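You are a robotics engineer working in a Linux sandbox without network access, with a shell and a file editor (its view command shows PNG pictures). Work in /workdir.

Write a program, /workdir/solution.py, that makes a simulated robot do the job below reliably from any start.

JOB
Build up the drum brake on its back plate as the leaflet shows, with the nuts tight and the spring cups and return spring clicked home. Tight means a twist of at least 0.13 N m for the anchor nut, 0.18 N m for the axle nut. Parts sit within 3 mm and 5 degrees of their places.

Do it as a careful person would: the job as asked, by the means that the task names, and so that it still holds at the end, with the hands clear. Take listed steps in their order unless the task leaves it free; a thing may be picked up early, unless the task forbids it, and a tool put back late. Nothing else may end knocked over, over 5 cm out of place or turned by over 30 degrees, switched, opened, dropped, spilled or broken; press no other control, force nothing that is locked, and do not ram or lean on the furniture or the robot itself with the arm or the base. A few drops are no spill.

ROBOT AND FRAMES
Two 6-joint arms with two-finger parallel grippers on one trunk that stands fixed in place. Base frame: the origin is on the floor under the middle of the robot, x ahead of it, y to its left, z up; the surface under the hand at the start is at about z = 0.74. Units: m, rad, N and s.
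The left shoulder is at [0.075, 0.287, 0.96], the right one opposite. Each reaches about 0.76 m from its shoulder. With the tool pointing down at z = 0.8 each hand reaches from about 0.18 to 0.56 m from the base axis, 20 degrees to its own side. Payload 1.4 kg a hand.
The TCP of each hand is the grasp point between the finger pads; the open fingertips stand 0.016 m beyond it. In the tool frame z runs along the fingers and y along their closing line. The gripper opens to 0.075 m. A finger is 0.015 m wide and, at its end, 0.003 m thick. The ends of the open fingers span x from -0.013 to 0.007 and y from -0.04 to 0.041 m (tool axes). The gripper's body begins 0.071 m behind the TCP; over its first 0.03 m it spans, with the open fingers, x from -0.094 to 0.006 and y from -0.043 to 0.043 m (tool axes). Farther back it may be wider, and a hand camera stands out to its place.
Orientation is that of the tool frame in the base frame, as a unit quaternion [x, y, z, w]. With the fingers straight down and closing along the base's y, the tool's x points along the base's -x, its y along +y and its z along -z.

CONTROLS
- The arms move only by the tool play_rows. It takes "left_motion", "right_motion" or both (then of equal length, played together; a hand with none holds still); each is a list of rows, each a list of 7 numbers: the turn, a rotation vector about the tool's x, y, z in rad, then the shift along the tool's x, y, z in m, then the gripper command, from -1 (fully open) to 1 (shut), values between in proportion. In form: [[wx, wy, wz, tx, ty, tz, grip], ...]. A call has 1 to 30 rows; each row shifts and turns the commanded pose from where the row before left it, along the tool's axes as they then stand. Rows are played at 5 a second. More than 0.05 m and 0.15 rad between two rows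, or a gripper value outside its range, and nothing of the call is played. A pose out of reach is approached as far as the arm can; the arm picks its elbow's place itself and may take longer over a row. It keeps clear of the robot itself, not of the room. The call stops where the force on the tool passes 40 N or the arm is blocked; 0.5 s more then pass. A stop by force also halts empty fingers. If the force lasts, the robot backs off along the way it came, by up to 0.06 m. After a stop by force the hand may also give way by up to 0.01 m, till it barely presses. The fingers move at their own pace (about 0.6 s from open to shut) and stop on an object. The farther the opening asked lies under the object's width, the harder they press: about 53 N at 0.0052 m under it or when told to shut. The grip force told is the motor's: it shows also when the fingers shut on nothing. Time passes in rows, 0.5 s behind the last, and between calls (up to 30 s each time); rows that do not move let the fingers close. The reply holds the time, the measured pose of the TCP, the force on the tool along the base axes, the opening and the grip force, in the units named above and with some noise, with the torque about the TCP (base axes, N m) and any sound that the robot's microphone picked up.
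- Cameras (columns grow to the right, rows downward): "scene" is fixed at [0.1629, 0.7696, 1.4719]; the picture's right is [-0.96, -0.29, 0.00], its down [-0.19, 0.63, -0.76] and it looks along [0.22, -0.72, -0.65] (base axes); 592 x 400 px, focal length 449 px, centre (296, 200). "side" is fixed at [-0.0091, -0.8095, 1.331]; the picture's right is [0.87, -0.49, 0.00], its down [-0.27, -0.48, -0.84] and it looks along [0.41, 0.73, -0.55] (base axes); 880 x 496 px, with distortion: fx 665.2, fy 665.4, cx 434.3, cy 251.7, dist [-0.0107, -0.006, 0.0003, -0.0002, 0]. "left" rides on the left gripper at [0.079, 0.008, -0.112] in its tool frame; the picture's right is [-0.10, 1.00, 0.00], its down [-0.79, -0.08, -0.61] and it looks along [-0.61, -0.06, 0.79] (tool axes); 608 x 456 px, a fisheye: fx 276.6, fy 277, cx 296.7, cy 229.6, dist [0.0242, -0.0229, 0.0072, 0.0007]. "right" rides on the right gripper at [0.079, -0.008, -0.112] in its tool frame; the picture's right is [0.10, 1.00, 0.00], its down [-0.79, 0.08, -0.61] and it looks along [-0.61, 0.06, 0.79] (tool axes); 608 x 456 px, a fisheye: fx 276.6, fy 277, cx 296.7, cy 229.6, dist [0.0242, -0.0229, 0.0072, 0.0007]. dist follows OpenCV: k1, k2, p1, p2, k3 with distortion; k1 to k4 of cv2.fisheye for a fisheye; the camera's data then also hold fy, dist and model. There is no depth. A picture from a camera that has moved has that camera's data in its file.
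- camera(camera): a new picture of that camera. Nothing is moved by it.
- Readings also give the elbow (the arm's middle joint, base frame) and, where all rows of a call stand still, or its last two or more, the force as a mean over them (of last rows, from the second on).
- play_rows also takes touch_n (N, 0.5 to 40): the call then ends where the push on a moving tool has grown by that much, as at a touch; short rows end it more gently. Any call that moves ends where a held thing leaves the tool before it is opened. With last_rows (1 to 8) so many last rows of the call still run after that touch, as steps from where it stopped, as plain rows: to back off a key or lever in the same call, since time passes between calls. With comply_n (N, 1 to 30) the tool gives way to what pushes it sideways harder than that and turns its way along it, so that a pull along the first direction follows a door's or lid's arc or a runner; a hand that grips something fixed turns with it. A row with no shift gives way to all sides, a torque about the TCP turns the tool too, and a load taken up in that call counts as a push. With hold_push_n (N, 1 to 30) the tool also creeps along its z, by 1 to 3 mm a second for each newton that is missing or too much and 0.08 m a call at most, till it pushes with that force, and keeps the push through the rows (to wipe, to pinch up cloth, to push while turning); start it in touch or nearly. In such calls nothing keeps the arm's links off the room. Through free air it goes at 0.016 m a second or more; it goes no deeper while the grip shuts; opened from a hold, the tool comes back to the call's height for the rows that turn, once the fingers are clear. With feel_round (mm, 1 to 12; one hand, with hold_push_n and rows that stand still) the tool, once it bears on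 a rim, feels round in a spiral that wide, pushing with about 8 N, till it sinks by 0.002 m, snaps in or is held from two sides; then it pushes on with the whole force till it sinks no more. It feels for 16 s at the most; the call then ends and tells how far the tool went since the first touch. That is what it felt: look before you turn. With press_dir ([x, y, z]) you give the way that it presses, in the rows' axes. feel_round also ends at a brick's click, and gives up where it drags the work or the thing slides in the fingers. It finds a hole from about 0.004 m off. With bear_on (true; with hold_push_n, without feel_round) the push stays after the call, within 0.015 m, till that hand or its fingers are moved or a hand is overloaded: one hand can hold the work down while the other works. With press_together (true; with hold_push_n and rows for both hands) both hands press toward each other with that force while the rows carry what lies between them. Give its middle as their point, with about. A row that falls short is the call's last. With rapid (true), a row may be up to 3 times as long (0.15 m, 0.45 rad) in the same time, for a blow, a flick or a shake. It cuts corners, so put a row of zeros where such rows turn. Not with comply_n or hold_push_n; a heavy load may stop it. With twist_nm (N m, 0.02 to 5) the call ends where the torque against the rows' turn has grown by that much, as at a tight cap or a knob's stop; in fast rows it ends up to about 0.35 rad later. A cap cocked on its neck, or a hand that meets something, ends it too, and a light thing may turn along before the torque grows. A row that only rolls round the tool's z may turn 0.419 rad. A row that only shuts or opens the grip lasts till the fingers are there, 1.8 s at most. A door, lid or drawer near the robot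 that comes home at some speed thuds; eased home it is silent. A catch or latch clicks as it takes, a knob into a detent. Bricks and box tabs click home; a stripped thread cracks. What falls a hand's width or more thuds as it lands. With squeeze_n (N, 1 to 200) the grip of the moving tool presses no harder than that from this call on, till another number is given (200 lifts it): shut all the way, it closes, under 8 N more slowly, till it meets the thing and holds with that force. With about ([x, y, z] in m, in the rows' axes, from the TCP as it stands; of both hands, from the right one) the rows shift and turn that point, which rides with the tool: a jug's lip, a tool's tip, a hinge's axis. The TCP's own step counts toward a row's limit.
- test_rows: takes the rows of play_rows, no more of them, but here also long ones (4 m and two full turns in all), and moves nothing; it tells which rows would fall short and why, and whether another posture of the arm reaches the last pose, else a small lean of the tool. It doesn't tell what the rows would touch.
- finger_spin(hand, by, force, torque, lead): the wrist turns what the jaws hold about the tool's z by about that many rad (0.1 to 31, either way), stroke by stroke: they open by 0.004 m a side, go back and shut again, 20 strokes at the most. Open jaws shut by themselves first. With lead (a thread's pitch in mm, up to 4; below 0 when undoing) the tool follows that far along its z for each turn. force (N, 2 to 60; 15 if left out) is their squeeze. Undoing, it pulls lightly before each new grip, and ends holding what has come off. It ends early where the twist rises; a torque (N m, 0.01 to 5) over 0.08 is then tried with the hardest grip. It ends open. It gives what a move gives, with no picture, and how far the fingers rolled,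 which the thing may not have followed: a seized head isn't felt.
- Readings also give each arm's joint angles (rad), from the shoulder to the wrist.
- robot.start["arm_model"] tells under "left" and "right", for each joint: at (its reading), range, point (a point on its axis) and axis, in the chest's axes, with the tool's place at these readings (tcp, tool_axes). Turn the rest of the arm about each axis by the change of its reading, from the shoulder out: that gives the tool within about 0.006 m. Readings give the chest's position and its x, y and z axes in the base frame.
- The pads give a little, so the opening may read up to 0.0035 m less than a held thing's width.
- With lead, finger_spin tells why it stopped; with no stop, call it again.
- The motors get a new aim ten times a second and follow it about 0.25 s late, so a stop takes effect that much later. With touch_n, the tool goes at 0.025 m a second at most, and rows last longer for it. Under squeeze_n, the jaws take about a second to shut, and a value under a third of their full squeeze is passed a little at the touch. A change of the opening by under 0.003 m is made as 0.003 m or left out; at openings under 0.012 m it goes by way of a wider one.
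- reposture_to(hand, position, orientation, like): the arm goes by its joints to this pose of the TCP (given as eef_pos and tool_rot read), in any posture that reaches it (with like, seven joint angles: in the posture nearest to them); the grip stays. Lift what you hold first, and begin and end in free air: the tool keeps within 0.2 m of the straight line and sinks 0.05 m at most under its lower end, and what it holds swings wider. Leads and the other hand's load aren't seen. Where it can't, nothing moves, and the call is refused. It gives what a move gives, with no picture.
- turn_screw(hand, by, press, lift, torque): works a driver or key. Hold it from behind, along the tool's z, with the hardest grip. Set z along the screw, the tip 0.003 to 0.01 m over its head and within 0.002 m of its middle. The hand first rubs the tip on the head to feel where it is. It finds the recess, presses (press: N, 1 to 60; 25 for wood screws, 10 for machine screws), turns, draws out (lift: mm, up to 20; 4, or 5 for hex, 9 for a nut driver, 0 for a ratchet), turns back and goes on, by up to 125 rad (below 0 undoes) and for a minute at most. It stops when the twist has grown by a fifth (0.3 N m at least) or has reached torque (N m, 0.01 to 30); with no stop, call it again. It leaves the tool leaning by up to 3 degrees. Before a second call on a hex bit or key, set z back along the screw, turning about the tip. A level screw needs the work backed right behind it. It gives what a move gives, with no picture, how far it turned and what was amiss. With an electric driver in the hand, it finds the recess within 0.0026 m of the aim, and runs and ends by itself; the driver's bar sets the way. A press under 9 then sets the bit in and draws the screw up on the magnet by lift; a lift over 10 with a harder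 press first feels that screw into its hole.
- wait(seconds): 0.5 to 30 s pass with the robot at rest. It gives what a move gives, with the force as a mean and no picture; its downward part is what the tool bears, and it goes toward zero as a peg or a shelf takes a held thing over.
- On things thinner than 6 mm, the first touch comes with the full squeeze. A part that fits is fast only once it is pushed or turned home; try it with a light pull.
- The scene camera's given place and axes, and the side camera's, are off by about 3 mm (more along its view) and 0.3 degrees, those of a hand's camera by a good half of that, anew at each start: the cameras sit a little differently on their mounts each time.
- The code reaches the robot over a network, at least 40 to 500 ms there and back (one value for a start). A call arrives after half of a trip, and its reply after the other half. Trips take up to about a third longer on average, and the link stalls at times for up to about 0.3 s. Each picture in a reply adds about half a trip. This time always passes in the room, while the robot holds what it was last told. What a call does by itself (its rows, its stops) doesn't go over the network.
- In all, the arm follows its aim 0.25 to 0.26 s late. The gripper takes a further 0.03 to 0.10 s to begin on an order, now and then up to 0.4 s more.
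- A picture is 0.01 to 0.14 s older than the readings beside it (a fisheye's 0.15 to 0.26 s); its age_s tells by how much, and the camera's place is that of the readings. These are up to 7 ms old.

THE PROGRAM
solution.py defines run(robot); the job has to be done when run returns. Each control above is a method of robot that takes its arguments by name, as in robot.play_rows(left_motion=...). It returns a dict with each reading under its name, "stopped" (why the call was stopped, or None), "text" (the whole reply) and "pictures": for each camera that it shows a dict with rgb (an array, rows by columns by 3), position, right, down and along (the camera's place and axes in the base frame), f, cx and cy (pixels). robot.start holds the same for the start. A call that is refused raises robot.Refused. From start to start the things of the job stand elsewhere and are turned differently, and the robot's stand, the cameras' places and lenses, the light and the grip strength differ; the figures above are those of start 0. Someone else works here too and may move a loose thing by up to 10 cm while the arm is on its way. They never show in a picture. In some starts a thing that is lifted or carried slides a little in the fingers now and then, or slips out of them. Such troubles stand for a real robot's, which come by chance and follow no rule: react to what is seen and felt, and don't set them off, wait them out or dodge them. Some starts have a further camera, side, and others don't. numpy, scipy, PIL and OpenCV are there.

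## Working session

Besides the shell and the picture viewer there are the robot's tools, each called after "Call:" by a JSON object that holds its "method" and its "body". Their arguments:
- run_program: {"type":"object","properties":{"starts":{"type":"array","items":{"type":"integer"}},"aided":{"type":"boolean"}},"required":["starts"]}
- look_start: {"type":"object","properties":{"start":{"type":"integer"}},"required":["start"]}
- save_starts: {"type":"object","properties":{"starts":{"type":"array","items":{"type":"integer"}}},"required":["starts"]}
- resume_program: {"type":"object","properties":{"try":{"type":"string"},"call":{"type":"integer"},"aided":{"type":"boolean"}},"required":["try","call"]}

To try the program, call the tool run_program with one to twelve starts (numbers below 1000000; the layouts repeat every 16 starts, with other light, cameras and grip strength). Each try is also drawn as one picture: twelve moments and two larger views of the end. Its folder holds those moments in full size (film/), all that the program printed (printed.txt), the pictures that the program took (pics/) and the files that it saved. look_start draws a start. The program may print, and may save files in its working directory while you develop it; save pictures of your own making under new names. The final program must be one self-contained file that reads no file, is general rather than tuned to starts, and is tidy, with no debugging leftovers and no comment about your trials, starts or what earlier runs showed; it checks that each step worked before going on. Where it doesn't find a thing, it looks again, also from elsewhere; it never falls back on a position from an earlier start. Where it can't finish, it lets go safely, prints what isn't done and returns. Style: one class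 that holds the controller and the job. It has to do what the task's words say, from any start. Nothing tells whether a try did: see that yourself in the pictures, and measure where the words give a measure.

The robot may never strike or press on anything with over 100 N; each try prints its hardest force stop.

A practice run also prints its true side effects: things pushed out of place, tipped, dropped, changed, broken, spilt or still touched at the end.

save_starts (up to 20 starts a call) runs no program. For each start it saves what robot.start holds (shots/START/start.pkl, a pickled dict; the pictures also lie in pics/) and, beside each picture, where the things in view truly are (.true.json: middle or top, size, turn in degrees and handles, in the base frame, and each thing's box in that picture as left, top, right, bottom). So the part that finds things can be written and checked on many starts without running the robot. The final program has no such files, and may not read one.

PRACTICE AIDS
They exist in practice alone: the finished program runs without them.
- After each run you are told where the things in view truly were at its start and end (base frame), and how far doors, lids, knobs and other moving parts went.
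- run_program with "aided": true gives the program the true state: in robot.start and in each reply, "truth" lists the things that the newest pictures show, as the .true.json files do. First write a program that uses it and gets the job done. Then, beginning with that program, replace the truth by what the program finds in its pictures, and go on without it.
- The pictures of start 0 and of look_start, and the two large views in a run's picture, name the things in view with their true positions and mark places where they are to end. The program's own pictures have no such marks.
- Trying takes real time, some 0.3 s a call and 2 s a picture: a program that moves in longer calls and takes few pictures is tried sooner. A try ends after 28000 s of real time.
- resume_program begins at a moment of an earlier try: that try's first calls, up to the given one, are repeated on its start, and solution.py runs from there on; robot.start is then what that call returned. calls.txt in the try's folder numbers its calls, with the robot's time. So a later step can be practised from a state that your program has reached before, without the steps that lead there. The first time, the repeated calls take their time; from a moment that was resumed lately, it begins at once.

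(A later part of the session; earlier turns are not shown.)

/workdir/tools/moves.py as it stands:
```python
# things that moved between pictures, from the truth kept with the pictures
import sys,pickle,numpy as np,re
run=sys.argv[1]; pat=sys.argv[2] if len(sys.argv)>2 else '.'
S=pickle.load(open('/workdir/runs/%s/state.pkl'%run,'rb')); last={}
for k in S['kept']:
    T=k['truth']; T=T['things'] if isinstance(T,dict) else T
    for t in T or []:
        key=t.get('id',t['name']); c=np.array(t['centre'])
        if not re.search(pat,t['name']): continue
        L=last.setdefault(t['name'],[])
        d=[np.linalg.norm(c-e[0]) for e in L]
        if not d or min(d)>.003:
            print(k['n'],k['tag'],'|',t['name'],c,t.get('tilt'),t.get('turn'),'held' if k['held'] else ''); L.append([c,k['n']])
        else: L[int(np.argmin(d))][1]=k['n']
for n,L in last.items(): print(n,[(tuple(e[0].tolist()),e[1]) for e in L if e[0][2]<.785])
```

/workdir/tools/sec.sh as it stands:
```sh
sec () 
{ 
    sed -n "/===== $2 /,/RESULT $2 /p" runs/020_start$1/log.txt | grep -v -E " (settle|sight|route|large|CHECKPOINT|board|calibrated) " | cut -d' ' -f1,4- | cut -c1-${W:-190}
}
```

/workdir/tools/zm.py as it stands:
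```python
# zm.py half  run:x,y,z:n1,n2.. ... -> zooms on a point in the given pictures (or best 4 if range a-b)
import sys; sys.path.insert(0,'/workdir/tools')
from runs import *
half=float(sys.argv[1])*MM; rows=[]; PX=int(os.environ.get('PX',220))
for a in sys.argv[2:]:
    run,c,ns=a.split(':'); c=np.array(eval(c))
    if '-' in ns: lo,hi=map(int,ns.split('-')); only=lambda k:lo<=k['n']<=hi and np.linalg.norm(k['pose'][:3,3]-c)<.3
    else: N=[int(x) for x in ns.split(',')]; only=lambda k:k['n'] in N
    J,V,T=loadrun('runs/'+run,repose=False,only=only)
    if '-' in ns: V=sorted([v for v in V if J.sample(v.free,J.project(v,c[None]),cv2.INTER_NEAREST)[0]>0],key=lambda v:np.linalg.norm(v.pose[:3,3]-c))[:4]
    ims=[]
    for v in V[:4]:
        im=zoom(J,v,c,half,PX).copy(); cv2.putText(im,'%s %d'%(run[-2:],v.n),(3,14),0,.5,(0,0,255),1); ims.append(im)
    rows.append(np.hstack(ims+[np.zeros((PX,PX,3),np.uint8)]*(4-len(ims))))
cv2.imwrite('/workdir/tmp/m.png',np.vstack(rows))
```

```bash
cd /workdir && . tools/sec.sh; for s in 66 69 65; do echo "#### $s"; W=130 sec $s 15 | grep -v -E " stock [^r]| located" | head -62; done
```

```text
#### 66
808 ===== 15 return spring
858 stock return spring [0.2711 0.3494 0.7524] 55.3 {'return spring': 0.18}
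863 inspected return spring [0.2697 0.3527 0.7482] 59.2 0.25 
863 plan return spring ('left', 0.83, -5) True
866 resight return spring 0.314 [-0.7621 0.1699 0.1261]
869 shut left 12.8 11.8 53.9
874 held return spring [0.16 0.11 0.07 0.07 0.06 0.01] [0.29 -0.66 -1.50 0.15 0.23 -0.36]
883 inspected return spring [0.3159 0.2568 0.7711] 3.21 0.319 
883 plan return spring ('right', 0.07, 30) False
890 resight return spring 0.221 [1.35 -5.97 -1.29]
894 shut right 12.8 12.5 54.1
896 held return spring [0.39 0.34 0.13 0.15 -0.01 -0.05] [0.77 -0.07 -0.73 -0.17 -0.21 -0.04]
899 held return spring [0.38 0.31 0.29 0.12 -0.04 -0.04] [-0.17 -0.02 0.64 -0.05 -0.67 -0.01]
899 offset [0.83 3.96 8.49]
901 held return spring [0.38 0.33 0.29 0.13 -0.01 -0.01] [-0.20 -0.01 0.59 -0.12 -0.35 0.03]
901 offset [-0.63 1.64 8.08]
903 touched [4.12 0.10 1.35] [-1.00 -0.00 -0.00]
904 swept [1.39 -2.11 -3.86]
905 press 7 True [1.20 -2.07 3.23] [1.10 0.80 6.40]
906 press 11 True [0.78 -2.48 1.17] [1.50 -0.20 10.70]
907 press 15 True [0.31 -3.70 -0.03] [0.20 0.80 15.00]
908 HEARD snap
908 press 19 True [-0.18 -3.70 -2.18] [0.80 0.10 17.50]
909 PUT True
912 check return spring [0.3287 0.3168 0.072] [-1.25 -0.37 0.87] [-0.2777 -0.1872 -0.3307]
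912 RESULT 15 return spring True 280
#### 69
1015 ===== 15 return spring
1020 inspected return spring [0.3642 0.3184 0.7589] 31 0.255 
1020 plan return spring ('left', 0.03, 5) True
1022 resight return spring 0.159 [-4.77 4.52 -0.77]
1025 shut left 12.8 11.9 60.2
1028 held return spring [0.30 0.27 0.16 0.15 0.10 0.09] [-0.79 0.75 0.29 0.34 -0.18 1.34]
1037 inspected return spring [0.37 0.2035 0.7661] 2.96 0.346 
1037 plan return spring ('left', 0.35, 50) False
1039 resight return spring 0.24 [-2.12 1.94 0.62]
1042 shut left 12.8 12.4 59.8
1044 held return spring [0.20 0.00 -0.04 -0.05 -0.07 -0.03] [0.01 0.28 0.45 0.39 -0.51 0.11]
1047 held return spring [0.07 -0.04 -0.09 -0.03 -0.13 -0.03] [0.54 -0.23 0.16 -0.30 0.14 -0.24]
1047 offset [-1.04 0.08 11.79]
1050 held return spring [0.07 0.04 -0.05 -0.04 -0.11 -0.04] [0.74 -0.23 0.12 -0.35 0.09 -0.29]
1050 offset [-0.39 -1.26 8.07]
1052 touched [-4.27 1.12 0.63] [1.00 0.00 0.00]
1053 swept [0.41 -0.30 -2.50]
1054 press 7 True [-0.55 -0.81 4.36] [0.90 0.40 6.80]
1055 press 11 True [-1.70 0.89 0.49] [-1.30 -0.20 9.00]
1056 press 15 True [-2.63 0.61 -1.14] [-1.20 0.90 14.10]
1057 stopped stopped in row 7 (left hand): the arm was blocked; the commanded pose is now the measured one
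1057 press 19 False [-1.06 -0.72 1.83] [-2.00 0.20 4.10]
1059 held return spring [0.04 0.04 -0.07 0.09 -0.09 -0.11] [-0.42 -0.01 -0.27 -0.05 -0.01 0.06]
1064 touched [-5.14 1.55 2.62] [1.00 0.00 0.00]
1065 swept [-1.66 -0.86 -6.28]
1066 press 7 True [-2.13 -1.28 2.18] [4.30 -2.00 9.20]
1067 press 11 True [-4.08 -0.84 -0.10] [0.30 -0.10 12.10]
1068 stopped stopped in row 7 (left hand): the arm was blocked; the commanded pose is now the measured one
1068 press 15 False [-1.90 -0.74 2.14] [-1.30 1.90 2.50]
1070 held return spring [0.11 0.00 -0.06 -0.04 -0.07 -0.06] [-0.84 0.31 -0.04 0.42 -0.61 0.28]
1075 pecked [0.74 0.55 -5.74]
1076 press 7 True [-0.60 -0.46 1.89] [1.30 -1.70 7.90]
1077 press 11 True [-1.48 1.18 -0.26] [-2.60 0.40 10.60]
1078 press 15 True [-2.61 1.53 -1.28] [2.10 -0.90 17.50]
1079 HEARD snap
1079 stopped stopped in row 7 (left hand): the arm was blocked; the commanded pose is now the measured one
1079 press 19 False [-0.93 -1.31 0.48] [-1.40 1.10 3.50]
1079 PUT True
1082 check return spring [0.0983 0.1098 0.0914] [-0.57 -0.73 3.69] [-0.7277 -0.0605 0.8467]
1084 PLATE MOVED
1086 check return spring [0.2214 0.1689 -0.0036] [-0.6078 0.0216 0.7291] [-0.04 0.53 1.38]
1086 RESULT 15 return spring True 215
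#### 65
863 ===== 15 return spring
868 inspected return spring [0.3401 0.2893 0.7616] 126 0.381 
868 plan return spring ('left', 0.09, 0) True
872 resight return spring 0.249 [-0.8389 0.8473 0.715]
875 shut left 12.8 11.9 50.4
879 held return spring [0.27 0.22 0.20 0.10 0.01 0.04] [0.42 0.12 -1.43 0.09 0.91 0.02]
888 inspected return spring [0.3237 0.2564 0.7686] 156 0.254 
888 plan return spring ('left', 0.06, 5) True
890 resight return spring 0.185 [-0.01 -1.46 2.15]
893 shut left 12.8 0 38.5
899 inspected return spring [0.3264 0.2575 0.77] 152 0.271 
899 plan return spring ('left', 0.19, 5) True
902 resight return spring 0.174 [-0.02 -1.89 1.19]
905 shut left 12.8 11.9 50.5
909 held return spring [0.15 0.09 0.11 0.06 0.01 0.03] [-1.16 0.44 -1.47 -0.07 -0.89 -0.59]
919 inspected return spring [0.3235 0.2521 0.7721] 155 0.339 
919 plan return spring ('left', 0.23, 10) True
921 resight return spring 0.148 [0.43 10.63 -0.06]
925 inspected return spring [0.3251 0.2493 0.7651] 4.3 0.237 
925 plan return spring ('right', 0.16, 40) False
929 resight return spring 0.0681 [1.00 12.36 4.76]
934 inspected return spring [0.3244 0.2501 0.7686] 1.68 0.328 
934 plan return spring ('left', 0.39, 40) False
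937 resight return spring 0.175 [-1.18 0.01 -0.45]
941 shut left 12.8 12.6 50.4
943 held return spring [0.12 0.26 0.23 0.02 0.08 -0.07] [0.16 -0.07 -3.39 -0.63 -0.27 -0.36]
944 stopped stopped in row 7 (left hand): the held thing left the tool; the commanded pose is now the measured one
944 LOST return spring 0
944 PUT False
946 NOT SEATED
950 inspected return spring [0.3047 0.2731 0.7653] 19.5 0.316 
950 plan return spring ('left', 0.75, 30) False
952 resight return spring 0.115 [-1.30 12.08 -1.06]
956 inspected return spring [0.3043 0.2724 0.7657] 18.8 0.292 
956 plan return spring ('right', 0.8, 55) False
963 resight return spring 0.135 [2.51 3.56 2.36]
966 shut right 12.8 11.9 49.6
968 held return spring [0.19 0.10 0.02 -0.01 -0.11 -0.08] [0.78 -0.22 -0.38 0.08 0.09 -0.12]
971 held return spring [0.14 0.16 0.07 0.03 -0.05 -0.05] [0.26 -0.32 0.83 0.33 0.83 0.08]
971 offset [0.75 2.50 9.21]
973 held return spring [0.19 0.12 0.05 0.03 -0.08 -0.04] [-0.68 -0.24 0.61 0.12 -0.03 0.09]
973 offset [-1.49 3.68 5.38]
975 touched [4.93 3.12 2.74] [-1.00 -0.00 -0.00]
976 swept [-0.89 4.41 -0.48]
978 held return spring [0.15 0.16 0.04 0.02 -0.07 -0.05] [0.85 0.04 -0.46 0.30 0.97 0.15]
983 touched [4.27 0.13 -0.87] [-1.00 -0.00 -0.00]
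984 swept [1.29 3.37 -1.20]
985 press 7 True [1.49 4.16 7.10] [0.20 -1.40 8.30]
986 press 11 True [0.50 3.81 5.60] [-0.70 -1.20 11.80]
987 press 15 True [-0.91 3.46 4.03] [-1.00 -1.00 15.50]
988 press 19 True [-4.25 3.62 -4.29] [0.60 0.00 16.70]
989 press 23 True [-6.07 2.27 -7.75] [1.00 0.20 20.50]
990 stopped stopped in row 7 (right hand): the arm was blocked; the commanded pose is now the measured one
990 press 27 False [-1.15 4.71 -0.00] [-2.10 -2.50 5.80]
992 held return spring [0.12 0.10 -0.02 0.04 -0.08 -0.08] [0.22 0.08 -0.72 0.57 0.54 0.48]
997 pecked [-0.21 0.50 -3.59]
998 press 7 True [-1.55 1.70 1.70] [-1.00 1.10 5.60]
999 press 11 True [-2.22 0.25 -1.28] [-0.60 -0.50 10.00]
1000 press 15 True [-2.41 -1.44 -2.53] [1.00 0.10 14.60]
1001 press 19 True [-3.10 -1.99 -4.95] [1.90 0.70 16.80]
1002 stopped stopped in row 7 (right hand): the arm was blocked; the commanded pose is now the measured one
1002 press 23 False [-0.792 0.4236 -0.6496] [-1.10 -0.90 4.40]
```

```bash
cd /workdir && export OMP_NUM_THREADS=1 OPENBLAS_NUM_THREADS=1; sed -n '/def make_shapes/,$p' src/15_shapes.py; grep -c . src/20_vision.py; PX=300 python tools/zm.py 85 020_start64:.234,.11,.75:1130-1245 020_start67:.3152,.202,.767:992-1101 020_start70:.266,.214,.75:900-1000 020_start71:.366,.2,.767:901-1006
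```

```text
    def make_shapes(self):
        """The things of the job, in mm, each as it stands when mounted."""
        tube, prism, shape, arc, box = self.tube, self.prism, self.shape, self.arc, self.box
        anchors, steadies = ([np.multiply(pin, (1, side)) for side in SIDES] for pin in (ANCHOR_PIN, STEADY_PIN))
        head = np.array([(9.3, -21), (9.3, 7.9), (5.7, 16), (-1, 20.4)])
        slab = prism(box(-165, 165, -120, 120), -12, 0)
        return {
            "plate": shape(prism(arc(122), -4, 0, arc(10, at=CAM_HOLE)), tube(60, 0, 4.2), tube(33.3, 4.2, 26),
                           tube(20, 26, 74), tube(16, 74, 96), *[tube(10, 0, 20, at=pin) for pin in anchors],
                           *[tube(9.5, 20, 36, at=pin) for pin in anchors], *[tube(6, 0, 40, at=pin) for pin in steadies]),
            "stand": shape(prism(box(-95, 95, -95, 95), -50, -4)),
            "surroundings": shape(*[prism(box(168 + 0.57 * z, 420, -226, 230), z - 50, z - 20) for z in range(0, 280, 30)],
                                  *[prism(arc(radius, at=(62, 580)), z - 50, z - 25) for z, radius in RAG_HEAP]),
            "patch": shape(prism(box(-90, 90, -90, 90), -38, -37)),
            "left board": shape(slab, tube(30.7, 0, 16, 15.3, CAMSHAFT_HOLDER), tube(36, 0, 7, 21, (-83.2, 88.5)),
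                                *[prism(box(-150.4, -126.4, y - 10, y + 10), 0, 16) for y in (-72.5, 72.5)],
                                *[prism(box(-97, -66, y - 3, y + 3), 0, 8) for y in (-55, -75)]),
            "right board": shape(slab, *[prism(box(-125, -94, y - 2, y + 2), 0, 8) for y in (52, 76)]),
            "anchor bush": shape(tube(17, 0, 19, 11.4)),
            "cam bush": shape(tube(18.4, 0, 12.7, 14.7), tube(28, 12.7, 21, 14.7)),
            "left shoe": self.shoe_shape(1),
            "right shoe": self.shoe_shape(-1),
            "camshaft": shape(tube(13, 0, 24.4), tube(17.2, 24.4, 36), prism(np.vstack([head, -head]), 36, 50)),
            "roller": shape(tube(20.7, 0, 14, 9.7)),
            "link": shape(prism(np.vstack([arc(12, 0, 180, (0, 24)), arc(12, 180, 360, (0, -24))]), 0, 5,
                                arc(5.8, at=(0, 24)), arc(5.8, at=(0, -24)))),
            "anchor nut": self.nut_shape(16.8, 9.8, 11.2),
            "steady spring": shape(tube(15.6, 0, 13.6, 12)),
            "cup": shape(tube(18.8, 0, 9.2, 14.8), tube(17.5, -0.3, 3.2, 7)),
            "return spring": self.return_spring_shape(),
            "hub": shape(tube(46.6, 0, 20), tube(96, 20, 29), tube(46.6, 29, 52, 38), tube(38, 29, 52, 25.2), tube(25.2, 0, 52, 21.6)),
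            "washer": shape(tube(36, 0, 4.2, 18.1)),
            "axle nut": self.nut_shape(24, 13, 17.2),
        }

142
```

View /workdir/tmp/m.png

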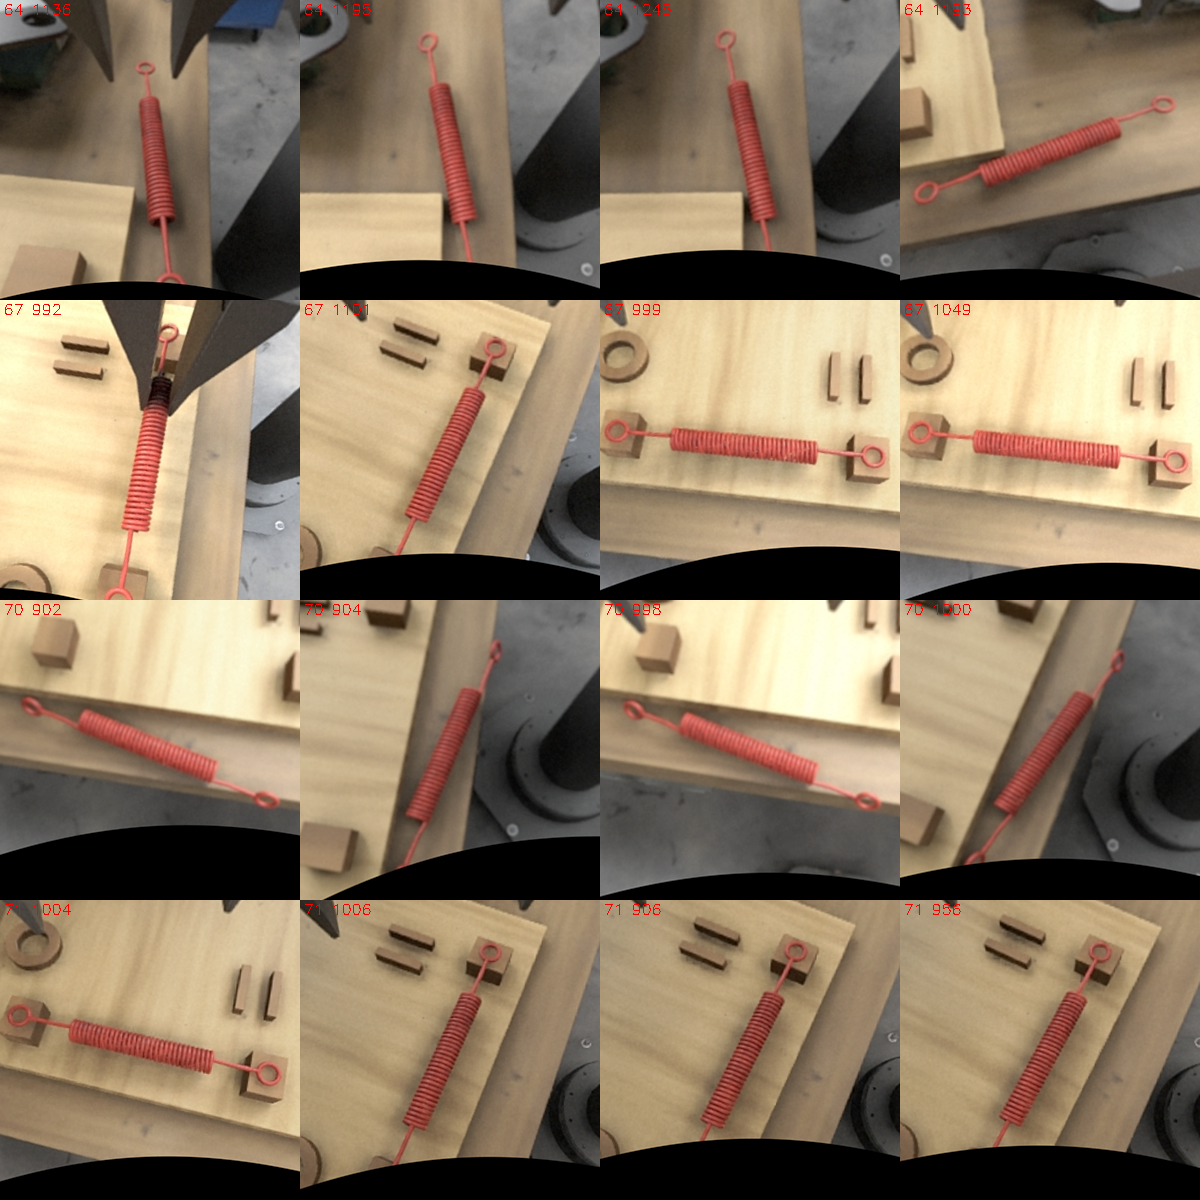

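```bash
cd /workdir && cat src/20_vision.py
```

```text
    # ------------------------------------------------------------------ pictures

    @staticmethod
    def lens_project(lens, points):
        """Pixels of points that are given in a camera's frame."""
        x, y, z = np.moveaxis(points, -1, 0)
        k = lens.dist
        if lens.fisheye:
            r = np.hypot(x, y) + 1e-12
            angle = np.arctan2(r, z)
            s = np.minimum(angle * angle, 2.5)
            gain = angle * (1 + s * (k[0] + s * (k[1] + s * (k[2] + s * k[3])))) / r
            u, v = x * gain, y * gain
        else:
            a, b = x / np.maximum(z, 1e-3), y / np.maximum(z, 1e-3)
            s = np.minimum(a * a + b * b, 1.0)
            gain = 1 + s * (k[0] + s * (k[1] + s * k[4]))
            u = a * gain + 2 * k[2] * a * b + k[3] * (s + 2 * a * a)
            v = b * gain + k[2] * (s + 2 * b * b) + 2 * k[3] * a * b
        return np.stack([lens.fx * u + lens.cx, lens.fy * v + lens.cy], -1)

    def project(self, view, points):
        return self.lens_project(view.lens, self.carry(self.inverse(view.pose), points))

    @staticmethod
    def sight_lines(view, pixels):
        """The directions in which a hand's camera sees pixels."""
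        lens, k = view.lens, view.lens.dist
        flat = (pixels - [lens.cx, lens.cy]) / [lens.fx, lens.fy]
        angle = bent = np.linalg.norm(flat, axis=-1, keepdims=True) + 1e-9
        for _ in range(3):
            angle = bent / np.polyval([k[3], k[2], k[1], k[0], 1], angle ** 2)
        return np.concatenate([flat / bent * np.sin(angle), np.cos(angle)], -1) @ view.pose[:3, :3].T

    def make_view(self, picture):
        """A picture with its lens, its given pose and its fields of edge strength and direction."""
        lens = Record(fx=picture["f"], fy=picture.get("fy", picture["f"]), cx=picture["cx"], cy=picture["cy"],
                      dist=np.r_[picture.get("dist", []), np.zeros(5)], fisheye=picture.get("model") == "fisheye")
        left, _, right = np.linalg.svd(np.array([picture["right"], picture["down"], picture["along"]], float).T)
        rgb = np.ascontiguousarray(picture["rgb"][..., :3], np.uint8)
        free = np.zeros(rgb.shape[:2], np.uint8)
        free[3:-3, 3:-3] = 1
        if lens.fisheye:
            rows, columns = np.indices(free.shape)
            free[np.hypot((columns - lens.cx) / lens.fx, (rows - lens.cy) / lens.fy) > 1.06] = 0
        return Record(rgb=rgb, lens=lens, pose=self.frame(picture["position"], left @ right), free=free, fields=None)

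    @staticmethod
    def edge_fields(view):
        """Per pixel: colour structure tensor and slope of the light; edge direction (angle doubled) times clarity."""
        if view.fields is None:
            rgb = view.rgb.astype(np.float32)
            light, tone = (cv2.GaussianBlur(image, (0, 0), 0.6) for image in ((rgb / 255) ** 2.2, np.sqrt(rgb + 12) * 20))
            slope = np.sqrt((cv2.Scharr(light, -1, 1, 0) ** 2 + cv2.Scharr(light, -1, 0, 1) ** 2).sum(2))
            gx, gy = cv2.Scharr(tone, -1, 1, 0) / 32, cv2.Scharr(tone, -1, 0, 1) / 32
            xx, yy, xy = (gx * gx).mean(2), (gy * gy).mean(2), (gx * gy).mean(2)
            tensor = np.dstack([xx + yy, xx - yy, 2 * xy, slope])
            crest = (slope / (cv2.dilate(slope, np.ones((3, 3))) + 1e-6)) ** 2
            crest *= np.clip(5 * (1 - cv2.GaussianBlur(slope, (0, 0), 2.5) / (slope + 1e-6)), 0, 1)
            clarity = crest * view.free / (tensor[..., 0] + GRAIN_FLOOR ** 2)
            view.fields = Record(tensor=tensor, direction=tensor[..., 1:3] * clarity[..., None])
        return view.fields

    @staticmethod
    def sample(image, pixels, mode=cv2.INTER_LINEAR):
        flat = pixels.reshape(-1, 2).astype(np.float32)
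        padded = np.zeros((len(flat) // 512 + 1, 512, 2), np.float32)
        padded.reshape(-1, 2)[:len(flat)] = flat
        values = cv2.remap(image, padded, None, mode).reshape(-1, *image.shape[2:])
        return values[:len(flat)].reshape(pixels.shape[:-1] + image.shape[2:])

    def visible_edges(self, view, bodies, others=()):
        """The edge points of the bodies that the view should show, with their pixels and normals."""
        eye = view.pose[:3, 3]
        contours = [self.contour(body, eye) for body in bodies]
        points, directions, twins = (np.concatenate(column) for column in zip(*contours))
        pixels = self.project(view, points)
        keep = np.flatnonzero(self.sample(view.free, pixels, cv2.INTER_NEAREST))
        keep = keep[~self.hidden([*bodies, *others], points[keep], eye)]
        along = self.project(view, points[keep] + directions[keep] * 0.1 * MM) - pixels[keep]
        length = np.linalg.norm(along, axis=1) + 1e-9
        normals = np.c_[along[:, 1], -along[:, 0]] / length[:, None]
        apart = np.abs(((self.project(view, points[keep] + twins[keep]) - pixels[keep]) * normals).sum(1))
        distinct = np.where(twins[keep].any(1), np.clip((apart - 2) / 4, 0, 0.7), 1)
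        return Record(points=points[keep], pixels=pixels[keep], normals=normals, weights=np.minimum(length * 6, 1) * distinct)

    def edge_support(self, view, edges, shifts=((0, 0),), blur=0.0):
        """How well the picture bears out each edge point (-1 to 1), for each shift in pixels."""
        field = self.edge_fields(view).direction
        if blur:
            field = cv2.GaussianBlur(field, (0, 0), blur)
        values = self.sample(field, edges.pixels + np.asarray(shifts, float)[:, None])
        nx, ny = edges.normals.T
        return values[..., 0] * (nx * nx - ny * ny) + values[..., 1] * 2 * nx * ny

    def edge_offsets(self, view, edges, reach):
        """For each edge point the way along its normal to the likeliest edge in the picture, and its worth."""
        steps = np.arange(-np.ceil(2 * reach + 1), np.ceil(2 * reach + 1) + 0.1, 0.5)
        pixels = edges.pixels[:, None] + edges.normals[:, None] * steps[:, None]
        tensor = self.sample(self.edge_fields(view).tensor, pixels, cv2.INTER_CUBIC)
        nx, ny = edges.normals.T[..., None]
        aligned = tensor[..., 1] * (nx * nx - ny * ny) + tensor[..., 2] * 2 * nx * ny
        before, here, after = tensor[:, :-2, 3], tensor[:, 1:-1, 3], tensor[:, 2:, 3]
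        worth = (np.maximum(aligned, 0) / (np.abs(tensor[..., 0]) + EDGE_FLOOR ** 2))[:, 1:-1] ** 2
        worth *= (here >= before) & (here > after) & (self.sample(view.free, pixels[:, 1:-1], cv2.INTER_NEAREST) > 0)
        best = np.argmax(worth * np.abs(tensor[:, 1:-1, 0]) ** 0.15 * np.exp(-0.5 * (steps[1:-1] / reach) ** 2), axis=1)
        pick = np.arange(len(best)), best
        bend = np.minimum(before[pick] - 2 * here[pick] + after[pick], -1e-9)
        fine = np.clip(0.25 * (before[pick] - after[pick]) / bend, -0.25, 0.25)
        return steps[1:-1][best] + fine, worth[pick] * edges.weights

    def edge_slopes(self, view, edges, pivot):
        """How each edge point moves along its normal as the bodies shift and turn in the pivot's axes."""
        gradient = np.stack([((self.project(view, edges.points + axis * 1e-5) - edges.pixels) * edges.normals).sum(1)
                             for axis in pivot[:3, :3].T], 1) / 1e-5
        return np.c_[gradient, np.cross(self.carry(self.inverse(pivot), edges.points), gradient)]

    def fit(self, bodies, views, pivot, spread, reaches=(3, 2, 1.2, 0.8), others=(), start=np.zeros(6)):
        """The rigid move of the bodies, about the pivot and within its spread, that best fits the views.

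        Its score is the mean support of the edges, averaged with that in the direction where it is poorest."""
        prior = np.diag(1 / np.maximum(spread, 1e-6) ** 2)
        state, back = np.array(start, float), self.inverse(pivot)
        for reach in (*reaches, None):
            moved_pivot = pivot @ self.frame(state[:3], state[3:])
            move = moved_pivot @ back
            moved = [Record(shape=body.shape, pose=move @ body.pose) for body in bodies]
            edges = [self.visible_edges(view, moved, others) for view in views]
            axes = self.frame(moved_pivot[:3, 3], pivot[:3, :3])
            slopes = np.vstack([self.edge_slopes(*pair, axes) for pair in zip(views, edges)])
            if reach is None:
                break
            offsets, worth = np.hstack([self.edge_offsets(*pair, reach) for pair in zip(views, edges)])
            step = np.zeros(6)
            for scale in (reach, reach * 0.6, reach * 0.45):
                weights = worth / (1 + ((offsets - slopes @ step) / scale) ** 2) ** 2 / EDGE_NOISE ** 2
                information = slopes.T @ (slopes * weights[:, None])
                step = np.linalg.solve(information + prior, slopes.T @ (weights * offsets) - prior @ state)
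            state = state + step
        support = np.concatenate([self.edge_support(*pair)[0] for pair in zip(views, edges)])
        weights = np.concatenate([edge.weights for edge in edges])
        bearings = np.arctan2(slopes[:, 1], slopes[:, 0]) - np.arange(0, np.pi, np.pi / 6)[:, None]
        facing = weights * np.cos(bearings) ** 4
        score = (support @ weights / (weights.sum() + 8) + (facing @ support / (facing.sum(1) + 3)).min()) / 2
        return Record(move=move, state=state, information=information, amount=weights.sum(), score=score)

    def best_shifts(self, view, edges, span, count=1):
        """The shifts in pixels, within a span, at which the edges match the picture best."""
        step = max(1.0, span / 14)
        line = np.arange(-span, span + 0.1, step)
        shifts = np.stack(np.meshgrid(line, line), -1)
        scores = (self.edge_support(view, edges, shifts.reshape(-1, 2), 0.7 * step) @ edges.weights).reshape(len(line), -1)
        peaks = np.argwhere(scores >= cv2.dilate(scores, np.ones((3, 3))))
        peaks = sorted(map(tuple, peaks), key=lambda peak: -scores[peak])[:count]
        return [(scores[peak], shifts[peak]) for peak in peaks]
```

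```bash
cd /workdir && . tools/sec.sh; for s in 71 72; do echo "#### $s"; W=150 sec $s 10 | grep -v -E " stock | located| held" | tail -22; done; echo "#### 65 nut 9";  W=150 sec 65 9 | grep -v -E " stock | located| held" | tail -42
```

```text
#### 71
738 nut [0.30 0.18 0.21 0.27 0.02 0.05] [0.29 -0.10 3.96] 3.47 1.27
738   TRUE anchor bush [-1.96 0.31 -24.44] 0 None
738   TRUE anchor link [-1.96 24.31 -12.44] 0 None
739 nut [0.34 0.22 0.24 0.01 0.02 0.07] [0.24 -0.09 4.04] 3.96 0.521
739   TRUE anchor bush [-1.96 0.31 -24.51] 0 None
739   TRUE anchor link [-1.96 24.31 -12.51] 0 None
742 stopped stopped in row 19 (right hand): the torque grew by the amount asked; the commanded pose is now the measured one
742 stroke 7 167 49.5 16.8 [0.68 -0.83 4.74] [-0.19 0.07 -0.01] [-1.70 0.80 -0.30]
743 proof -2.52 16.2 [-0.06 0.05 0.01]
746 nut [0.30 0.25 0.17 0.08 0.08 -0.01] [-0.07 -0.16 4.01] 3.56 3.66
746   TRUE anchor bush [-1.96 0.31 -24.49] 0 None
746   TRUE anchor link [-1.96 24.31 -12.49] 0 None
747 nut [0.28 0.18 0.17 0.04 0.00 -0.04] [-0.08 -0.14 3.99] 4.01 1.52
747   TRUE anchor bush [-1.96 0.31 -24.47] 0 None
747   TRUE anchor link [-1.96 24.31 -12.47] 0 None
751 stopped stopped in row 13 (right hand): the torque grew by the amount asked; the commanded pose is now the measured one
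751 stroke 7 181 104 16.8 [0.80 -2.39 4.79] [0.09 -0.5 0.04] [-2.10 -1.00 0.30]
752 proof 0.28 16.2 [-0.04 -0.09 0.1]
755 nut [0.24 0.14 0.14 0.05 0.05 0.01] [0.23 -0.19 3.41] 3.67 1.77
755   TRUE anchor bush [-1.96 0.31 -23.88] 0 None
755   TRUE anchor link [-0.96 24.31 -11.88] 0 None
756 RESULT 10 anchor nut False 346
#### 72
688 ===== 10 anchor nut
692 inspected cup [0.3501 -0.0604 0.7436] 0 0.549 cup/0:0.54 cup/180:0.39 cup/180:0.39
696 inspected cup [0.4016 -0.3362 0.7562] 0 0.435 cup/0:0.43 cup/180:0.28 cup/180:0.28
699 stopped stopped in row 12 (right hand): the arm was blocked; the commanded pose is now the measured one
750 inspected cup [0.4015 -0.3369 0.7566] 0 0.452 cup/0:0.44 cup/180:0.30 cup/180:0.29
755 inspected cup [0.35 -0.0608 0.7433] 1.21e-06 0.486 cup/0:0.48 cup/180:0.35 cup/180:0.35
763 inspected washer [0.3789 -0.2882 0.7628] 1.21e-06 0.494 washer/0:0.49 cup/0:0.19 cup/0:0.19
817 inspected cup [0.4022 -0.3367 0.7567] 1.21e-06 0.431 cup/0:0.43 cup/180:0.28 cup/180:0.26
821 inspected cup [0.3496 -0.0606 0.7439] 1.71e-06 0.342 cup/0:0.33 cup/180:0.30 cup/180:0.29
826 RESULT 10 anchor nut False 365
#### 65 nut 9
450 nut [0.47 0.40 0.35 0.10 0.17 0.08] [0.10 -0.08 8.33] 8.46 -1.35
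450   TRUE anchor bush [-0.16 0.29 -27.59] 0 None
450   TRUE anchor link [-1.16 -23.71 -15.59] 0 None
454 stroke 7 180 0.689 16.5 [1.31 -2.14 8.01] [0 0.08 0.04] [-1.50 -2.50 0.70]
457 nut [0.48 0.37 0.36 0.07 0.18 0.04] [0.26 0.18 7.52] 7.58 -0.00678
457   TRUE anchor bush [-0.16 0.29 -26.77] 0 None
457   TRUE anchor link [-1.16 -23.71 -14.77] 0 None
462 stroke 7 180 0.644 16.7 [-1.13 0.06 6.41] [-0.06 0.03 0.05] [0.40 1.00 0.50]
465 nut [0.41 0.37 0.30 0.03 0.17 -0.02] [0.10 -0.01 6.74] 6.77 -0.65
465   TRUE anchor bush [-0.16 0.29 -25.99] 0 None
465   TRUE anchor link [-1.16 -23.71 -13.99] 0 None
469 stroke 7 180 0.864 16.5 [0.76 -1.82 6.03] [-0.01 0.11 0.02] [-0.60 -1.60 1.00]
472 nut [0.40 0.33 0.29 0.05 0.23 -0.04] [0.12 0.04 6.24] 5.99 -0.534
472   TRUE anchor bush [-0.16 0.29 -25.50] 0 None
472   TRUE anchor link [-1.16 -23.71 -13.50] 0 None
476 stroke 7 181 0.529 16.5 [0.37 -1.42 8.86] [-0.04 0.05 0.07] [-0.80 -2.20 3.50]
479 nut [0.46 0.37 0.33 0.09 0.24 -0.02] [0.10 0.05 5.39] 5.49 -1.11
479   TRUE anchor bush [-0.16 0.29 -24.65] 0 None
479   TRUE anchor link [-1.16 -23.71 -12.65] 0 None
483 stroke 7 179 0.672 16.7 [-0.50 -1.37 5.23] [0.04 0.05 0.05] [-2.80 -2.30 -1.10]
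486 nut [0.48 0.39 0.34 0.09 0.20 -0.03] [0.05 0.03 4.82] 4.65 0.189
486   TRUE anchor bush [-0.16 0.29 -24.08] 0 None
486   TRUE anchor link [-1.16 -23.71 -12.08] 0 None
490 stroke 7 181 0.514 16.5 [-0.29 -1.60 6.13] [-0.02 0.07 0.04] [-1.70 -1.60 0.40]
493 nut [0.46 0.39 0.33 0.11 0.19 -0.03] [0.06 0.01 4.24] 4.07 -2.36
493   TRUE anchor bush [-0.16 0.29 -23.50] 0 None
493   TRUE anchor link [-1.16 -23.71 -11.50] 0 None
497 stroke 7 178 0.804 16.5 [-0.86 -0.35 6.69] [-0.05 0.01 0.06] [-1.30 -1.10 0.90]
500 nut [0.45 0.33 0.31 0.14 0.15 -0.03] [0.14 0.08 3.59] 3.5 -0.417
500   TRUE anchor bush [-0.16 0.29 -22.84] 0 None
500   TRUE anchor link [-1.16 -23.71 -10.84] 0 None
504 stroke 7 180 0.779 16.5 [0.09 0.68 7.67] [-0.03 0.06 0.05] [0.50 1.20 3.80]
507 nut [0.39 0.33 0.27 0.07 0.15 0.11] [-0.01 -0.07 2.79] 2.84 -1.11
507   TRUE anchor bush [-0.16 0.29 -22.05] 0 None
507   TRUE anchor link [-1.16 -23.71 -10.05] 0 None
511 stopped stopped in row 7 (right hand): the torque grew by the amount asked; the commanded pose is now the measured one
511 stroke 7 180 139 16.7 [2.13 1.39 7.86] [-0.02 0.01 0.01] [-1.00 0.70 1.70]
512 proof -0.546 16.2 [0 0.04 0.11]
515 nut [0.28 0.08 0.09 0.00 0.34 -0.02] [0.5301 0.0772 -0.2938] 2.62 0.489
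515   TRUE anchor bush [-0.16 0.29 -18.96] 0 None
515   TRUE anchor link [-1.16 -23.71 -6.96] 0 None
516 RESULT 9 anchor nut True 374
```

```bash
cd /workdir && . tools/sec.sh; echo "#### 64"; W=150 sec 64 7 | grep -v -E " stock [^r]| located| held" | head -50; echo "#### 68";  W=150 sec 68 7 | grep -v -E " stock | located| held" | head -50
```

```text
#### 64
294 ===== 7 roller
298 inspected cup [0.5203 -0.1612 0.746] 180 0.404 cup/180:0.40 cup/0:0.25 cup/0:0.25
302 inspected anchor nut [0.4364 -0.3216 0.7567] 1.21e-06 0.643 anchor nut/0:0.64 cup/180:0.28 cup/180:0.27
303 REACH rm can: row 27 (row 27: the arm would meet the robot's body; short by 0.017 m and 0.0 rad)
306 inspected anchor nut [0.2312 -0.0676 0.7446] 0 0.528 anchor nut/0:0.53 cup/180:0.26 cup/180:0.26
311 inspected cup [0.2934 0.3559 0.7561] 1.71e-06 0.46 cup/0:0.46 cup/180:0.32 cup/180:0.32
360 stock return spring [0.2329 0.1088 0.7455] 2.91 {'return spring': 0.22}
360 stock roller [0.6077 0.3972 0.7501] 88.7 {'cup': 0.09, 'anchor nut': 0.13, 'roller': 0.15}
360 stock roller [0.3569 0.1249 0.7553] 90 {'anchor nut': 0.11, 'cup': 0.13, 'roller': 0.18}
360 stock roller [0.5767 0.5103 0.7583] 87.9 {'anchor nut': 0.08, 'cup': 0.08, 'roller': 0.08}
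364 inspected anchor nut [0.231 -0.0688 0.7448] 8.54e-07 0.55 anchor nut/0:0.55 cup/180:0.28 cup/180:0.27
374 inspected washer [0.2944 -0.2411 0.7641] 0 0.535 washer/0:0.53 cup/180:0.30 cup/180:0.30
379 inspected cup [0.2942 0.3558 0.7573] 1.21e-06 0.467 cup/0:0.44 cup/180:0.33 cup/180:0.32
428 stock return spring [0.2331 0.1089 0.7476] 4.91 {'return spring': 0.25}
428 stock roller [0.6083 0.4226 0.7464] 88.8 {'cup': 0.09, 'anchor nut': 0.08, 'roller': 0.1}
432 inspected cup [0.5206 -0.162 0.7463] 180 0.405 cup/180:0.40 cup/0:0.26 cup/0:0.26
434 REACH rm can: row 1 (row 1: the arm would meet the robot's body; short by 0.011 m and 0.0 rad)
437 inspected anchor nut [0.2312 -0.0693 0.7444] 0 0.529 anchor nut/0:0.53 cup/180:0.26 cup/180:0.26
441 inspected anchor nut [0.4365 -0.3209 0.7569] 2.26e-06 0.647 anchor nut/0:0.65 cup/180:0.26 cup/180:0.26
446 inspected cup [0.2937 0.3564 0.7559] 0 0.471 cup/0:0.46 cup/180:0.34 cup/180:0.33
451 inspected washer [0.2942 -0.2408 0.7641] 0 0.534 washer/0:0.53 cup/180:0.32 cup/180:0.31
460 inspected roller [0.3613 0.1264 0.751] 90 0.28 roller/90:0.28 roller/0:0.16 cup/90:0.14
460 plan roller ('left', 2.13, 48) True
463 resight roller 0.301 [-1.74 -0.57 -0.22]
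467 shut left 20.7 19.7 52.9
469 REACH rm can: row 19 (row 19: the arm would meet the robot's body; short by 0.017 m and 0.017 rad)
486 inspected roller [0.2564 -0.0092 0.7464] 0 0.569 roller/0:0.57 cup/180:0.21 cup/180:0.21
486 plan roller ('right', 0.6, -15) False
487 REACH rm can: row 16 (row 16: the arm would meet the robot's body; short by 0.016 m and 0.0 rad)
492 resight roller 0.528 [-2.19 -1.46 -0.06]
495 shut right 20.7 19.7 53.3
501 offset [-0.80 -0.59 11.73]
503 offset [-1.20 -0.90 6.32]
505 touched [0.16 5.49 3.86] [0.2711 -0.9626 0]
506 swept [1.77 -6.34 -12.89]
507 lowered [1.60 -6.39 -0.90] 0.5
512 wiggled [0.91 -4.05 -0.99] 6.12 [1.70 -3.31 -0.32] [-0.57 2.37 0.05] [1.68 0.45 -0.01] [-2.81 0.48 0.28]
513 lowered [-0.96 -3.61 -0.97] 0
513 PUT True
517 check roller [0.6279 0.3922 0.2985 0.2155] [-0.11 1.96 -1.44] [-0.0333 -0.0062 0.0003]
517   TRUE cam roller [0.15 -3.20 -1.11] 180 None
517   TRUE brake camshaft [0.15 20.80 -17.11] 0 None
517 RESULT 7 roller True 626
#### 68
345 ===== 7 roller
345 plan roller ('right', 0.84, 58) False
351 resight roller 0.281 [-2.55 0.42 -2.77]
354 shut right 20.7 19.8 54.7
360 offset [-0.22 0.19 8.26]
362 offset [-0.45 -0.94 3.26]
364 touched [-4.26 -5.98 -2.58] [0.5022 0.8647 -0]
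365 swept [-0.39 -1.09 -2.65]
366 lowered [-0.76 -3.25 12.18] 8
370 touched [-2.13 1.59 4.32] [0.8647 -0.5022 0]
371 swept [0.06 -5.07 -11.83]
372 lowered [0.24 -6.97 0.57] 8
377 wiggled [0.11 -6.73 0.75] 5.07 [0.28 2.29 0.87] [-0.06 -1.36 -0.17] [-1.74 1.48 -0.47] [1.53 -2.40 -0.23]
377 PUT True
381 check roller [0.0633 0.0833 -0.0304 -0.0406] [-0.06 0.44 4.21] [-0.0146 -0.0195 0.0001]
385 check roller [0.0874 -0.0147 -0.0203 -0.025] [1.60 -2.20 -0.69] [0.0084 -0.01 0]
385   TRUE cam roller [1.23 -3.90 -1.48] 0 None
385   TRUE brake camshaft [0.23 22.10 -17.48] 0 None
385 NOT SEATED
389 inspected roller [0.6887 -0.1006 0.8174] 1.21e-06 0.353 roller/0:0.34 cup/180:0.18 cup/0:0.15
389 plan roller ('right', 1.48, 58) False
391 resight roller 0.153 [-4.46 5.12 2.43]
395 shut right 20.7 19.8 55.5
399 offset [-1.41 0.51 11.89]
403 offset [0.09 -2.48 10.89]
405 touched [-0.53 -4.52 -4.17] [0.4939 0.8695 -0]
406 swept [-0.11 -2.91 -9.43]
407 lowered [0.61 -4.19 3.18] 2
412 wiggled [1.10 -4.53 3.04] 5.42 [-0.47 2.45 0.06] [-0.8332 -0.2606 -0.1491] [-0.99 1.06 -0.13] [2.29 -3.26 0.22]
412 PUT True
416 check roller [0.0215 -0.038 0.0563 -0.0358] [-0.74 0.48 7.33] [-0.0197 0.0054 -0.0001]
418 PLATE MOVED
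420 check roller [0.0516 -0.0311 -0.0727 -0.0499] [1.12 -0.42 -0.07] [0.0145 0.0091 -0]
420   TRUE cam roller [1.50 -7.48 -1.48] 0 None
420   TRUE brake camshaft [0.50 18.52 -17.48] 0 None
420 NOT SEATED
424 inspected roller [0.6901 -0.1011 0.8172] 0 0.426 roller/0:0.41 cup/0:0.18 cup/0:0.17
424 plan roller ('right', 2.82, 58) False
428 resight roller 0.129 [-0.0787 0.4457 0.697]
432 inspected roller [0.6894 -0.0995 0.8176] 1.21e-06 0.347 roller/0:0.35 cup/27:0.21 cup/152:0.20
432 plan roller ('right', 3.36, 60) False
437 resight roller 0.147 [-6.00 5.61 2.20]
440 shut right 20.7 19.6 55.1
445 offset [-3.00 0.13 9.81]
448 offset [0.07 0.84 6.77]
451 touched [-0.96 -5.94 -3.30] [0.462 0.8869 -0]
452 swept [-1.24 -5.41 -12.86]
453 lowered [-0.50 -7.97 0.55] 8
458 wiggled [0.47 -7.58 1.37] 5.13 [-0.54 2.14 0.81] [-0.01 -1.05 -0.10] [-1.42 1.38 -0.21] [1.98 -2.46 -0.50]
458 PUT True
```

```bash
cd /workdir && . tools/sec.sh; for s in 64 65 66 67 68 69 70 71 72 77; do for i in 9 10 18; do echo -n "$s/$i: "; sec $s $i | grep -E " (nut \[|proof|TRUE anchor nut|stopped)" | tail -7 | awk '/ nut \[/{if($2=="nut"){gsub(/[\[\]]/,""); printf "h%s ",$11}} /proof/{printf "p%s ",$3} /TRUE/{gsub(/[\[\]]/,""); printf "T(%s,t%s) ",$7,$8} /stopped/{printf "STOP "}'; echo; done; done; python tools/moves.py 020_start64 'shoe|roller' | cut -c1-150 | head -40
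```

```text
64/9: T(-4.51,t0) h4.44 T(-5.11,t0) STOP p-0.44 h-0.1765 T(-0.494,t0) 
64/10: h5.33 h4.57 h3.84 h3.42 STOP p-0.852 h1.55 
64/18: h2.96 h2.29 h1.63 h1.02 STOP p0.0342 h-0.4693 
65/9: h4.82 h4.24 h3.59 h2.79 STOP p-0.546 h-0.2938 
65/10: T(-2.12,t0) h-0.1099 T(0.853,t0) STOP p0.224 h1.15 T(-1.41,t0) 
65/18: h2.82 h1.89 h1.09 h-0.1353 STOP p0.123 h-0.2232 
66/9: h3.17 h2.75 h1.85 h1.14 STOP p0.263 h-0.366 
66/10: T(-3.08,t0) h1.99 T(-3.06,t0) STOP p0.328 h1.10 T(-2.17,t0) 
66/18: h1.59 h0.8139 h-0.4385 STOP p0.515 p0.22 h-1.24 
67/9: T(-1.80,t180) h3.10 T(-2.12,t180) STOP p-0.85 h1.52 T(-1.53,t180) 
67/10: p-0.49 h2.02 h1.89 h2.63 STOP p-0.984 h0.8984 
67/18: h1.98 h1.21 h0.0957 STOP p0.445 p0.295 h-0.1075 
68/9: T(-1.60,t0) h2.17 T(-1.78,t0) STOP p0.388 h0.8758 T(-0.49,t0) 
68/10: h2.88 h1.80 h0.9739 h0.0189 STOP p-0.0284 h1.41 
68/18: 
69/9: T(-2.13,t0) h2.00 T(-2.38,t0) STOP p0.156 h1.60 T(-2.37,t0) 
69/10: h3.39 h2.10 h1.46 h0.7749 STOP p0.168 h2.93 
69/18: h2.71 h1.73 h0.651 h-0.2574 STOP p0.0763 h-0.2364 
70/9: h3.77 h3.37 h2.54 h1.56 STOP p0.165 h0.5679 
70/10: T(-1.44,t0) h3.34 T(-2.19,t0) STOP p-0.415 h1.91 T(-0.7596,t0) 
70/18: h1.66 h0.7511 h-0.2548 STOP p0.462 p0.354 h-0.8321 
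71/9: T(-1.77,t0) h2.64 T(-2.11,t0) STOP p0.233 h1.39 T(-0.86,t0) 
71/10: STOP p-2.52 h4.01 h3.99 STOP p0.28 h3.41 
71/18: h2.76 h1.77 h0.7973 h-0.1893 STOP p0.161 h-0.3852 
72/9: h1.74 T(-1.35,t0) STOP STOP p0.152 h1.10 T(-0.71,t0) 
72/10: STOP 
72/18: h2.54 h1.52 h0.7082 h-0.6704 STOP p0.0678 h-1.23 
77/9: h4.82 h3.97 h2.71 h2.12 STOP p-1.28 h0.6359 
77/10: T(-3.40,t0) h0.8565 T(-1.87,t0) STOP p0.355 h0.2006 T(-2.22,t0) 
77/18: 
4 survey | left trailer brakeshoe [0.464 0.313 0.769] 0 None 
4 survey | cam roller [0.361 0.126 0.751] 90 None 
4 survey | right trailer brakeshoe [ 0.465 -0.363  0.769] 0 None 
4 survey | cam roller [ 0.548 -0.254  0.759] 0 None 
168 mount left shoe | left trailer brakeshoe [0.458 0.311 0.796] 2 None held
173 mount left shoe | left trailer brakeshoe [0.405 0.036 0.845] 1 None held
175 mount left shoe | left trailer brakeshoe [0.403 0.036 0.836] 1 None held
191 check left shoe | left trailer brakeshoe [0.405 0.035 0.807] 0 None 
204 mount right shoe | right trailer brakeshoe [ 0.46  -0.362  0.795] 2 None held
209 mount right shoe | right trailer brakeshoe [ 0.405 -0.087  0.843] 1 None held
211 mount right shoe | right trailer brakeshoe [ 0.403 -0.087  0.835] 0 None held
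227 check right shoe | right trailer brakeshoe [ 0.405 -0.085  0.807] 0 None 
275 mount roller | cam roller [ 0.545 -0.252  0.791] 1 None held
278 mount roller | cam roller [ 0.488 -0.005  0.841] 2 None held
280 mount roller | cam roller [ 0.487 -0.006  0.834] 1 None held
294 check roller | cam roller [ 0.487 -0.004  0.816] 0 None 
474 set down roller | cam roller [ 0.257 -0.001  0.761] 172 None held
483 inspect roller | left trailer brakeshoe [0.389 0.042 0.803] 9 None 
483 inspect roller | cam roller [ 0.256 -0.009  0.747] 180 None 
483 inspect roller | cam roller [ 0.431 -0.039  0.81 ] 9 None 
497 mount roller | cam roller [ 0.256 -0.008  0.787] 180 None held
501 mount roller | cam roller [ 0.486 -0.045  0.841] 178 None held
503 mount roller | cam roller [ 0.485 -0.045  0.836] 179 None held
517 check roller | cam roller [ 0.487 -0.049  0.816] 180 None 
left trailer brakeshoe [((0.464, 0.313, 0.769), 163)]
cam roller [((0.361, 0.126, 0.751), 463), ((0.548, -0.254, 0.759), 270), ((0.257, -0.001, 0.761), 474), ((0.256, -0.009, 0.747), 492)]
right trailer brakeshoe [((0.465, -0.363, 0.769), 199)]
```

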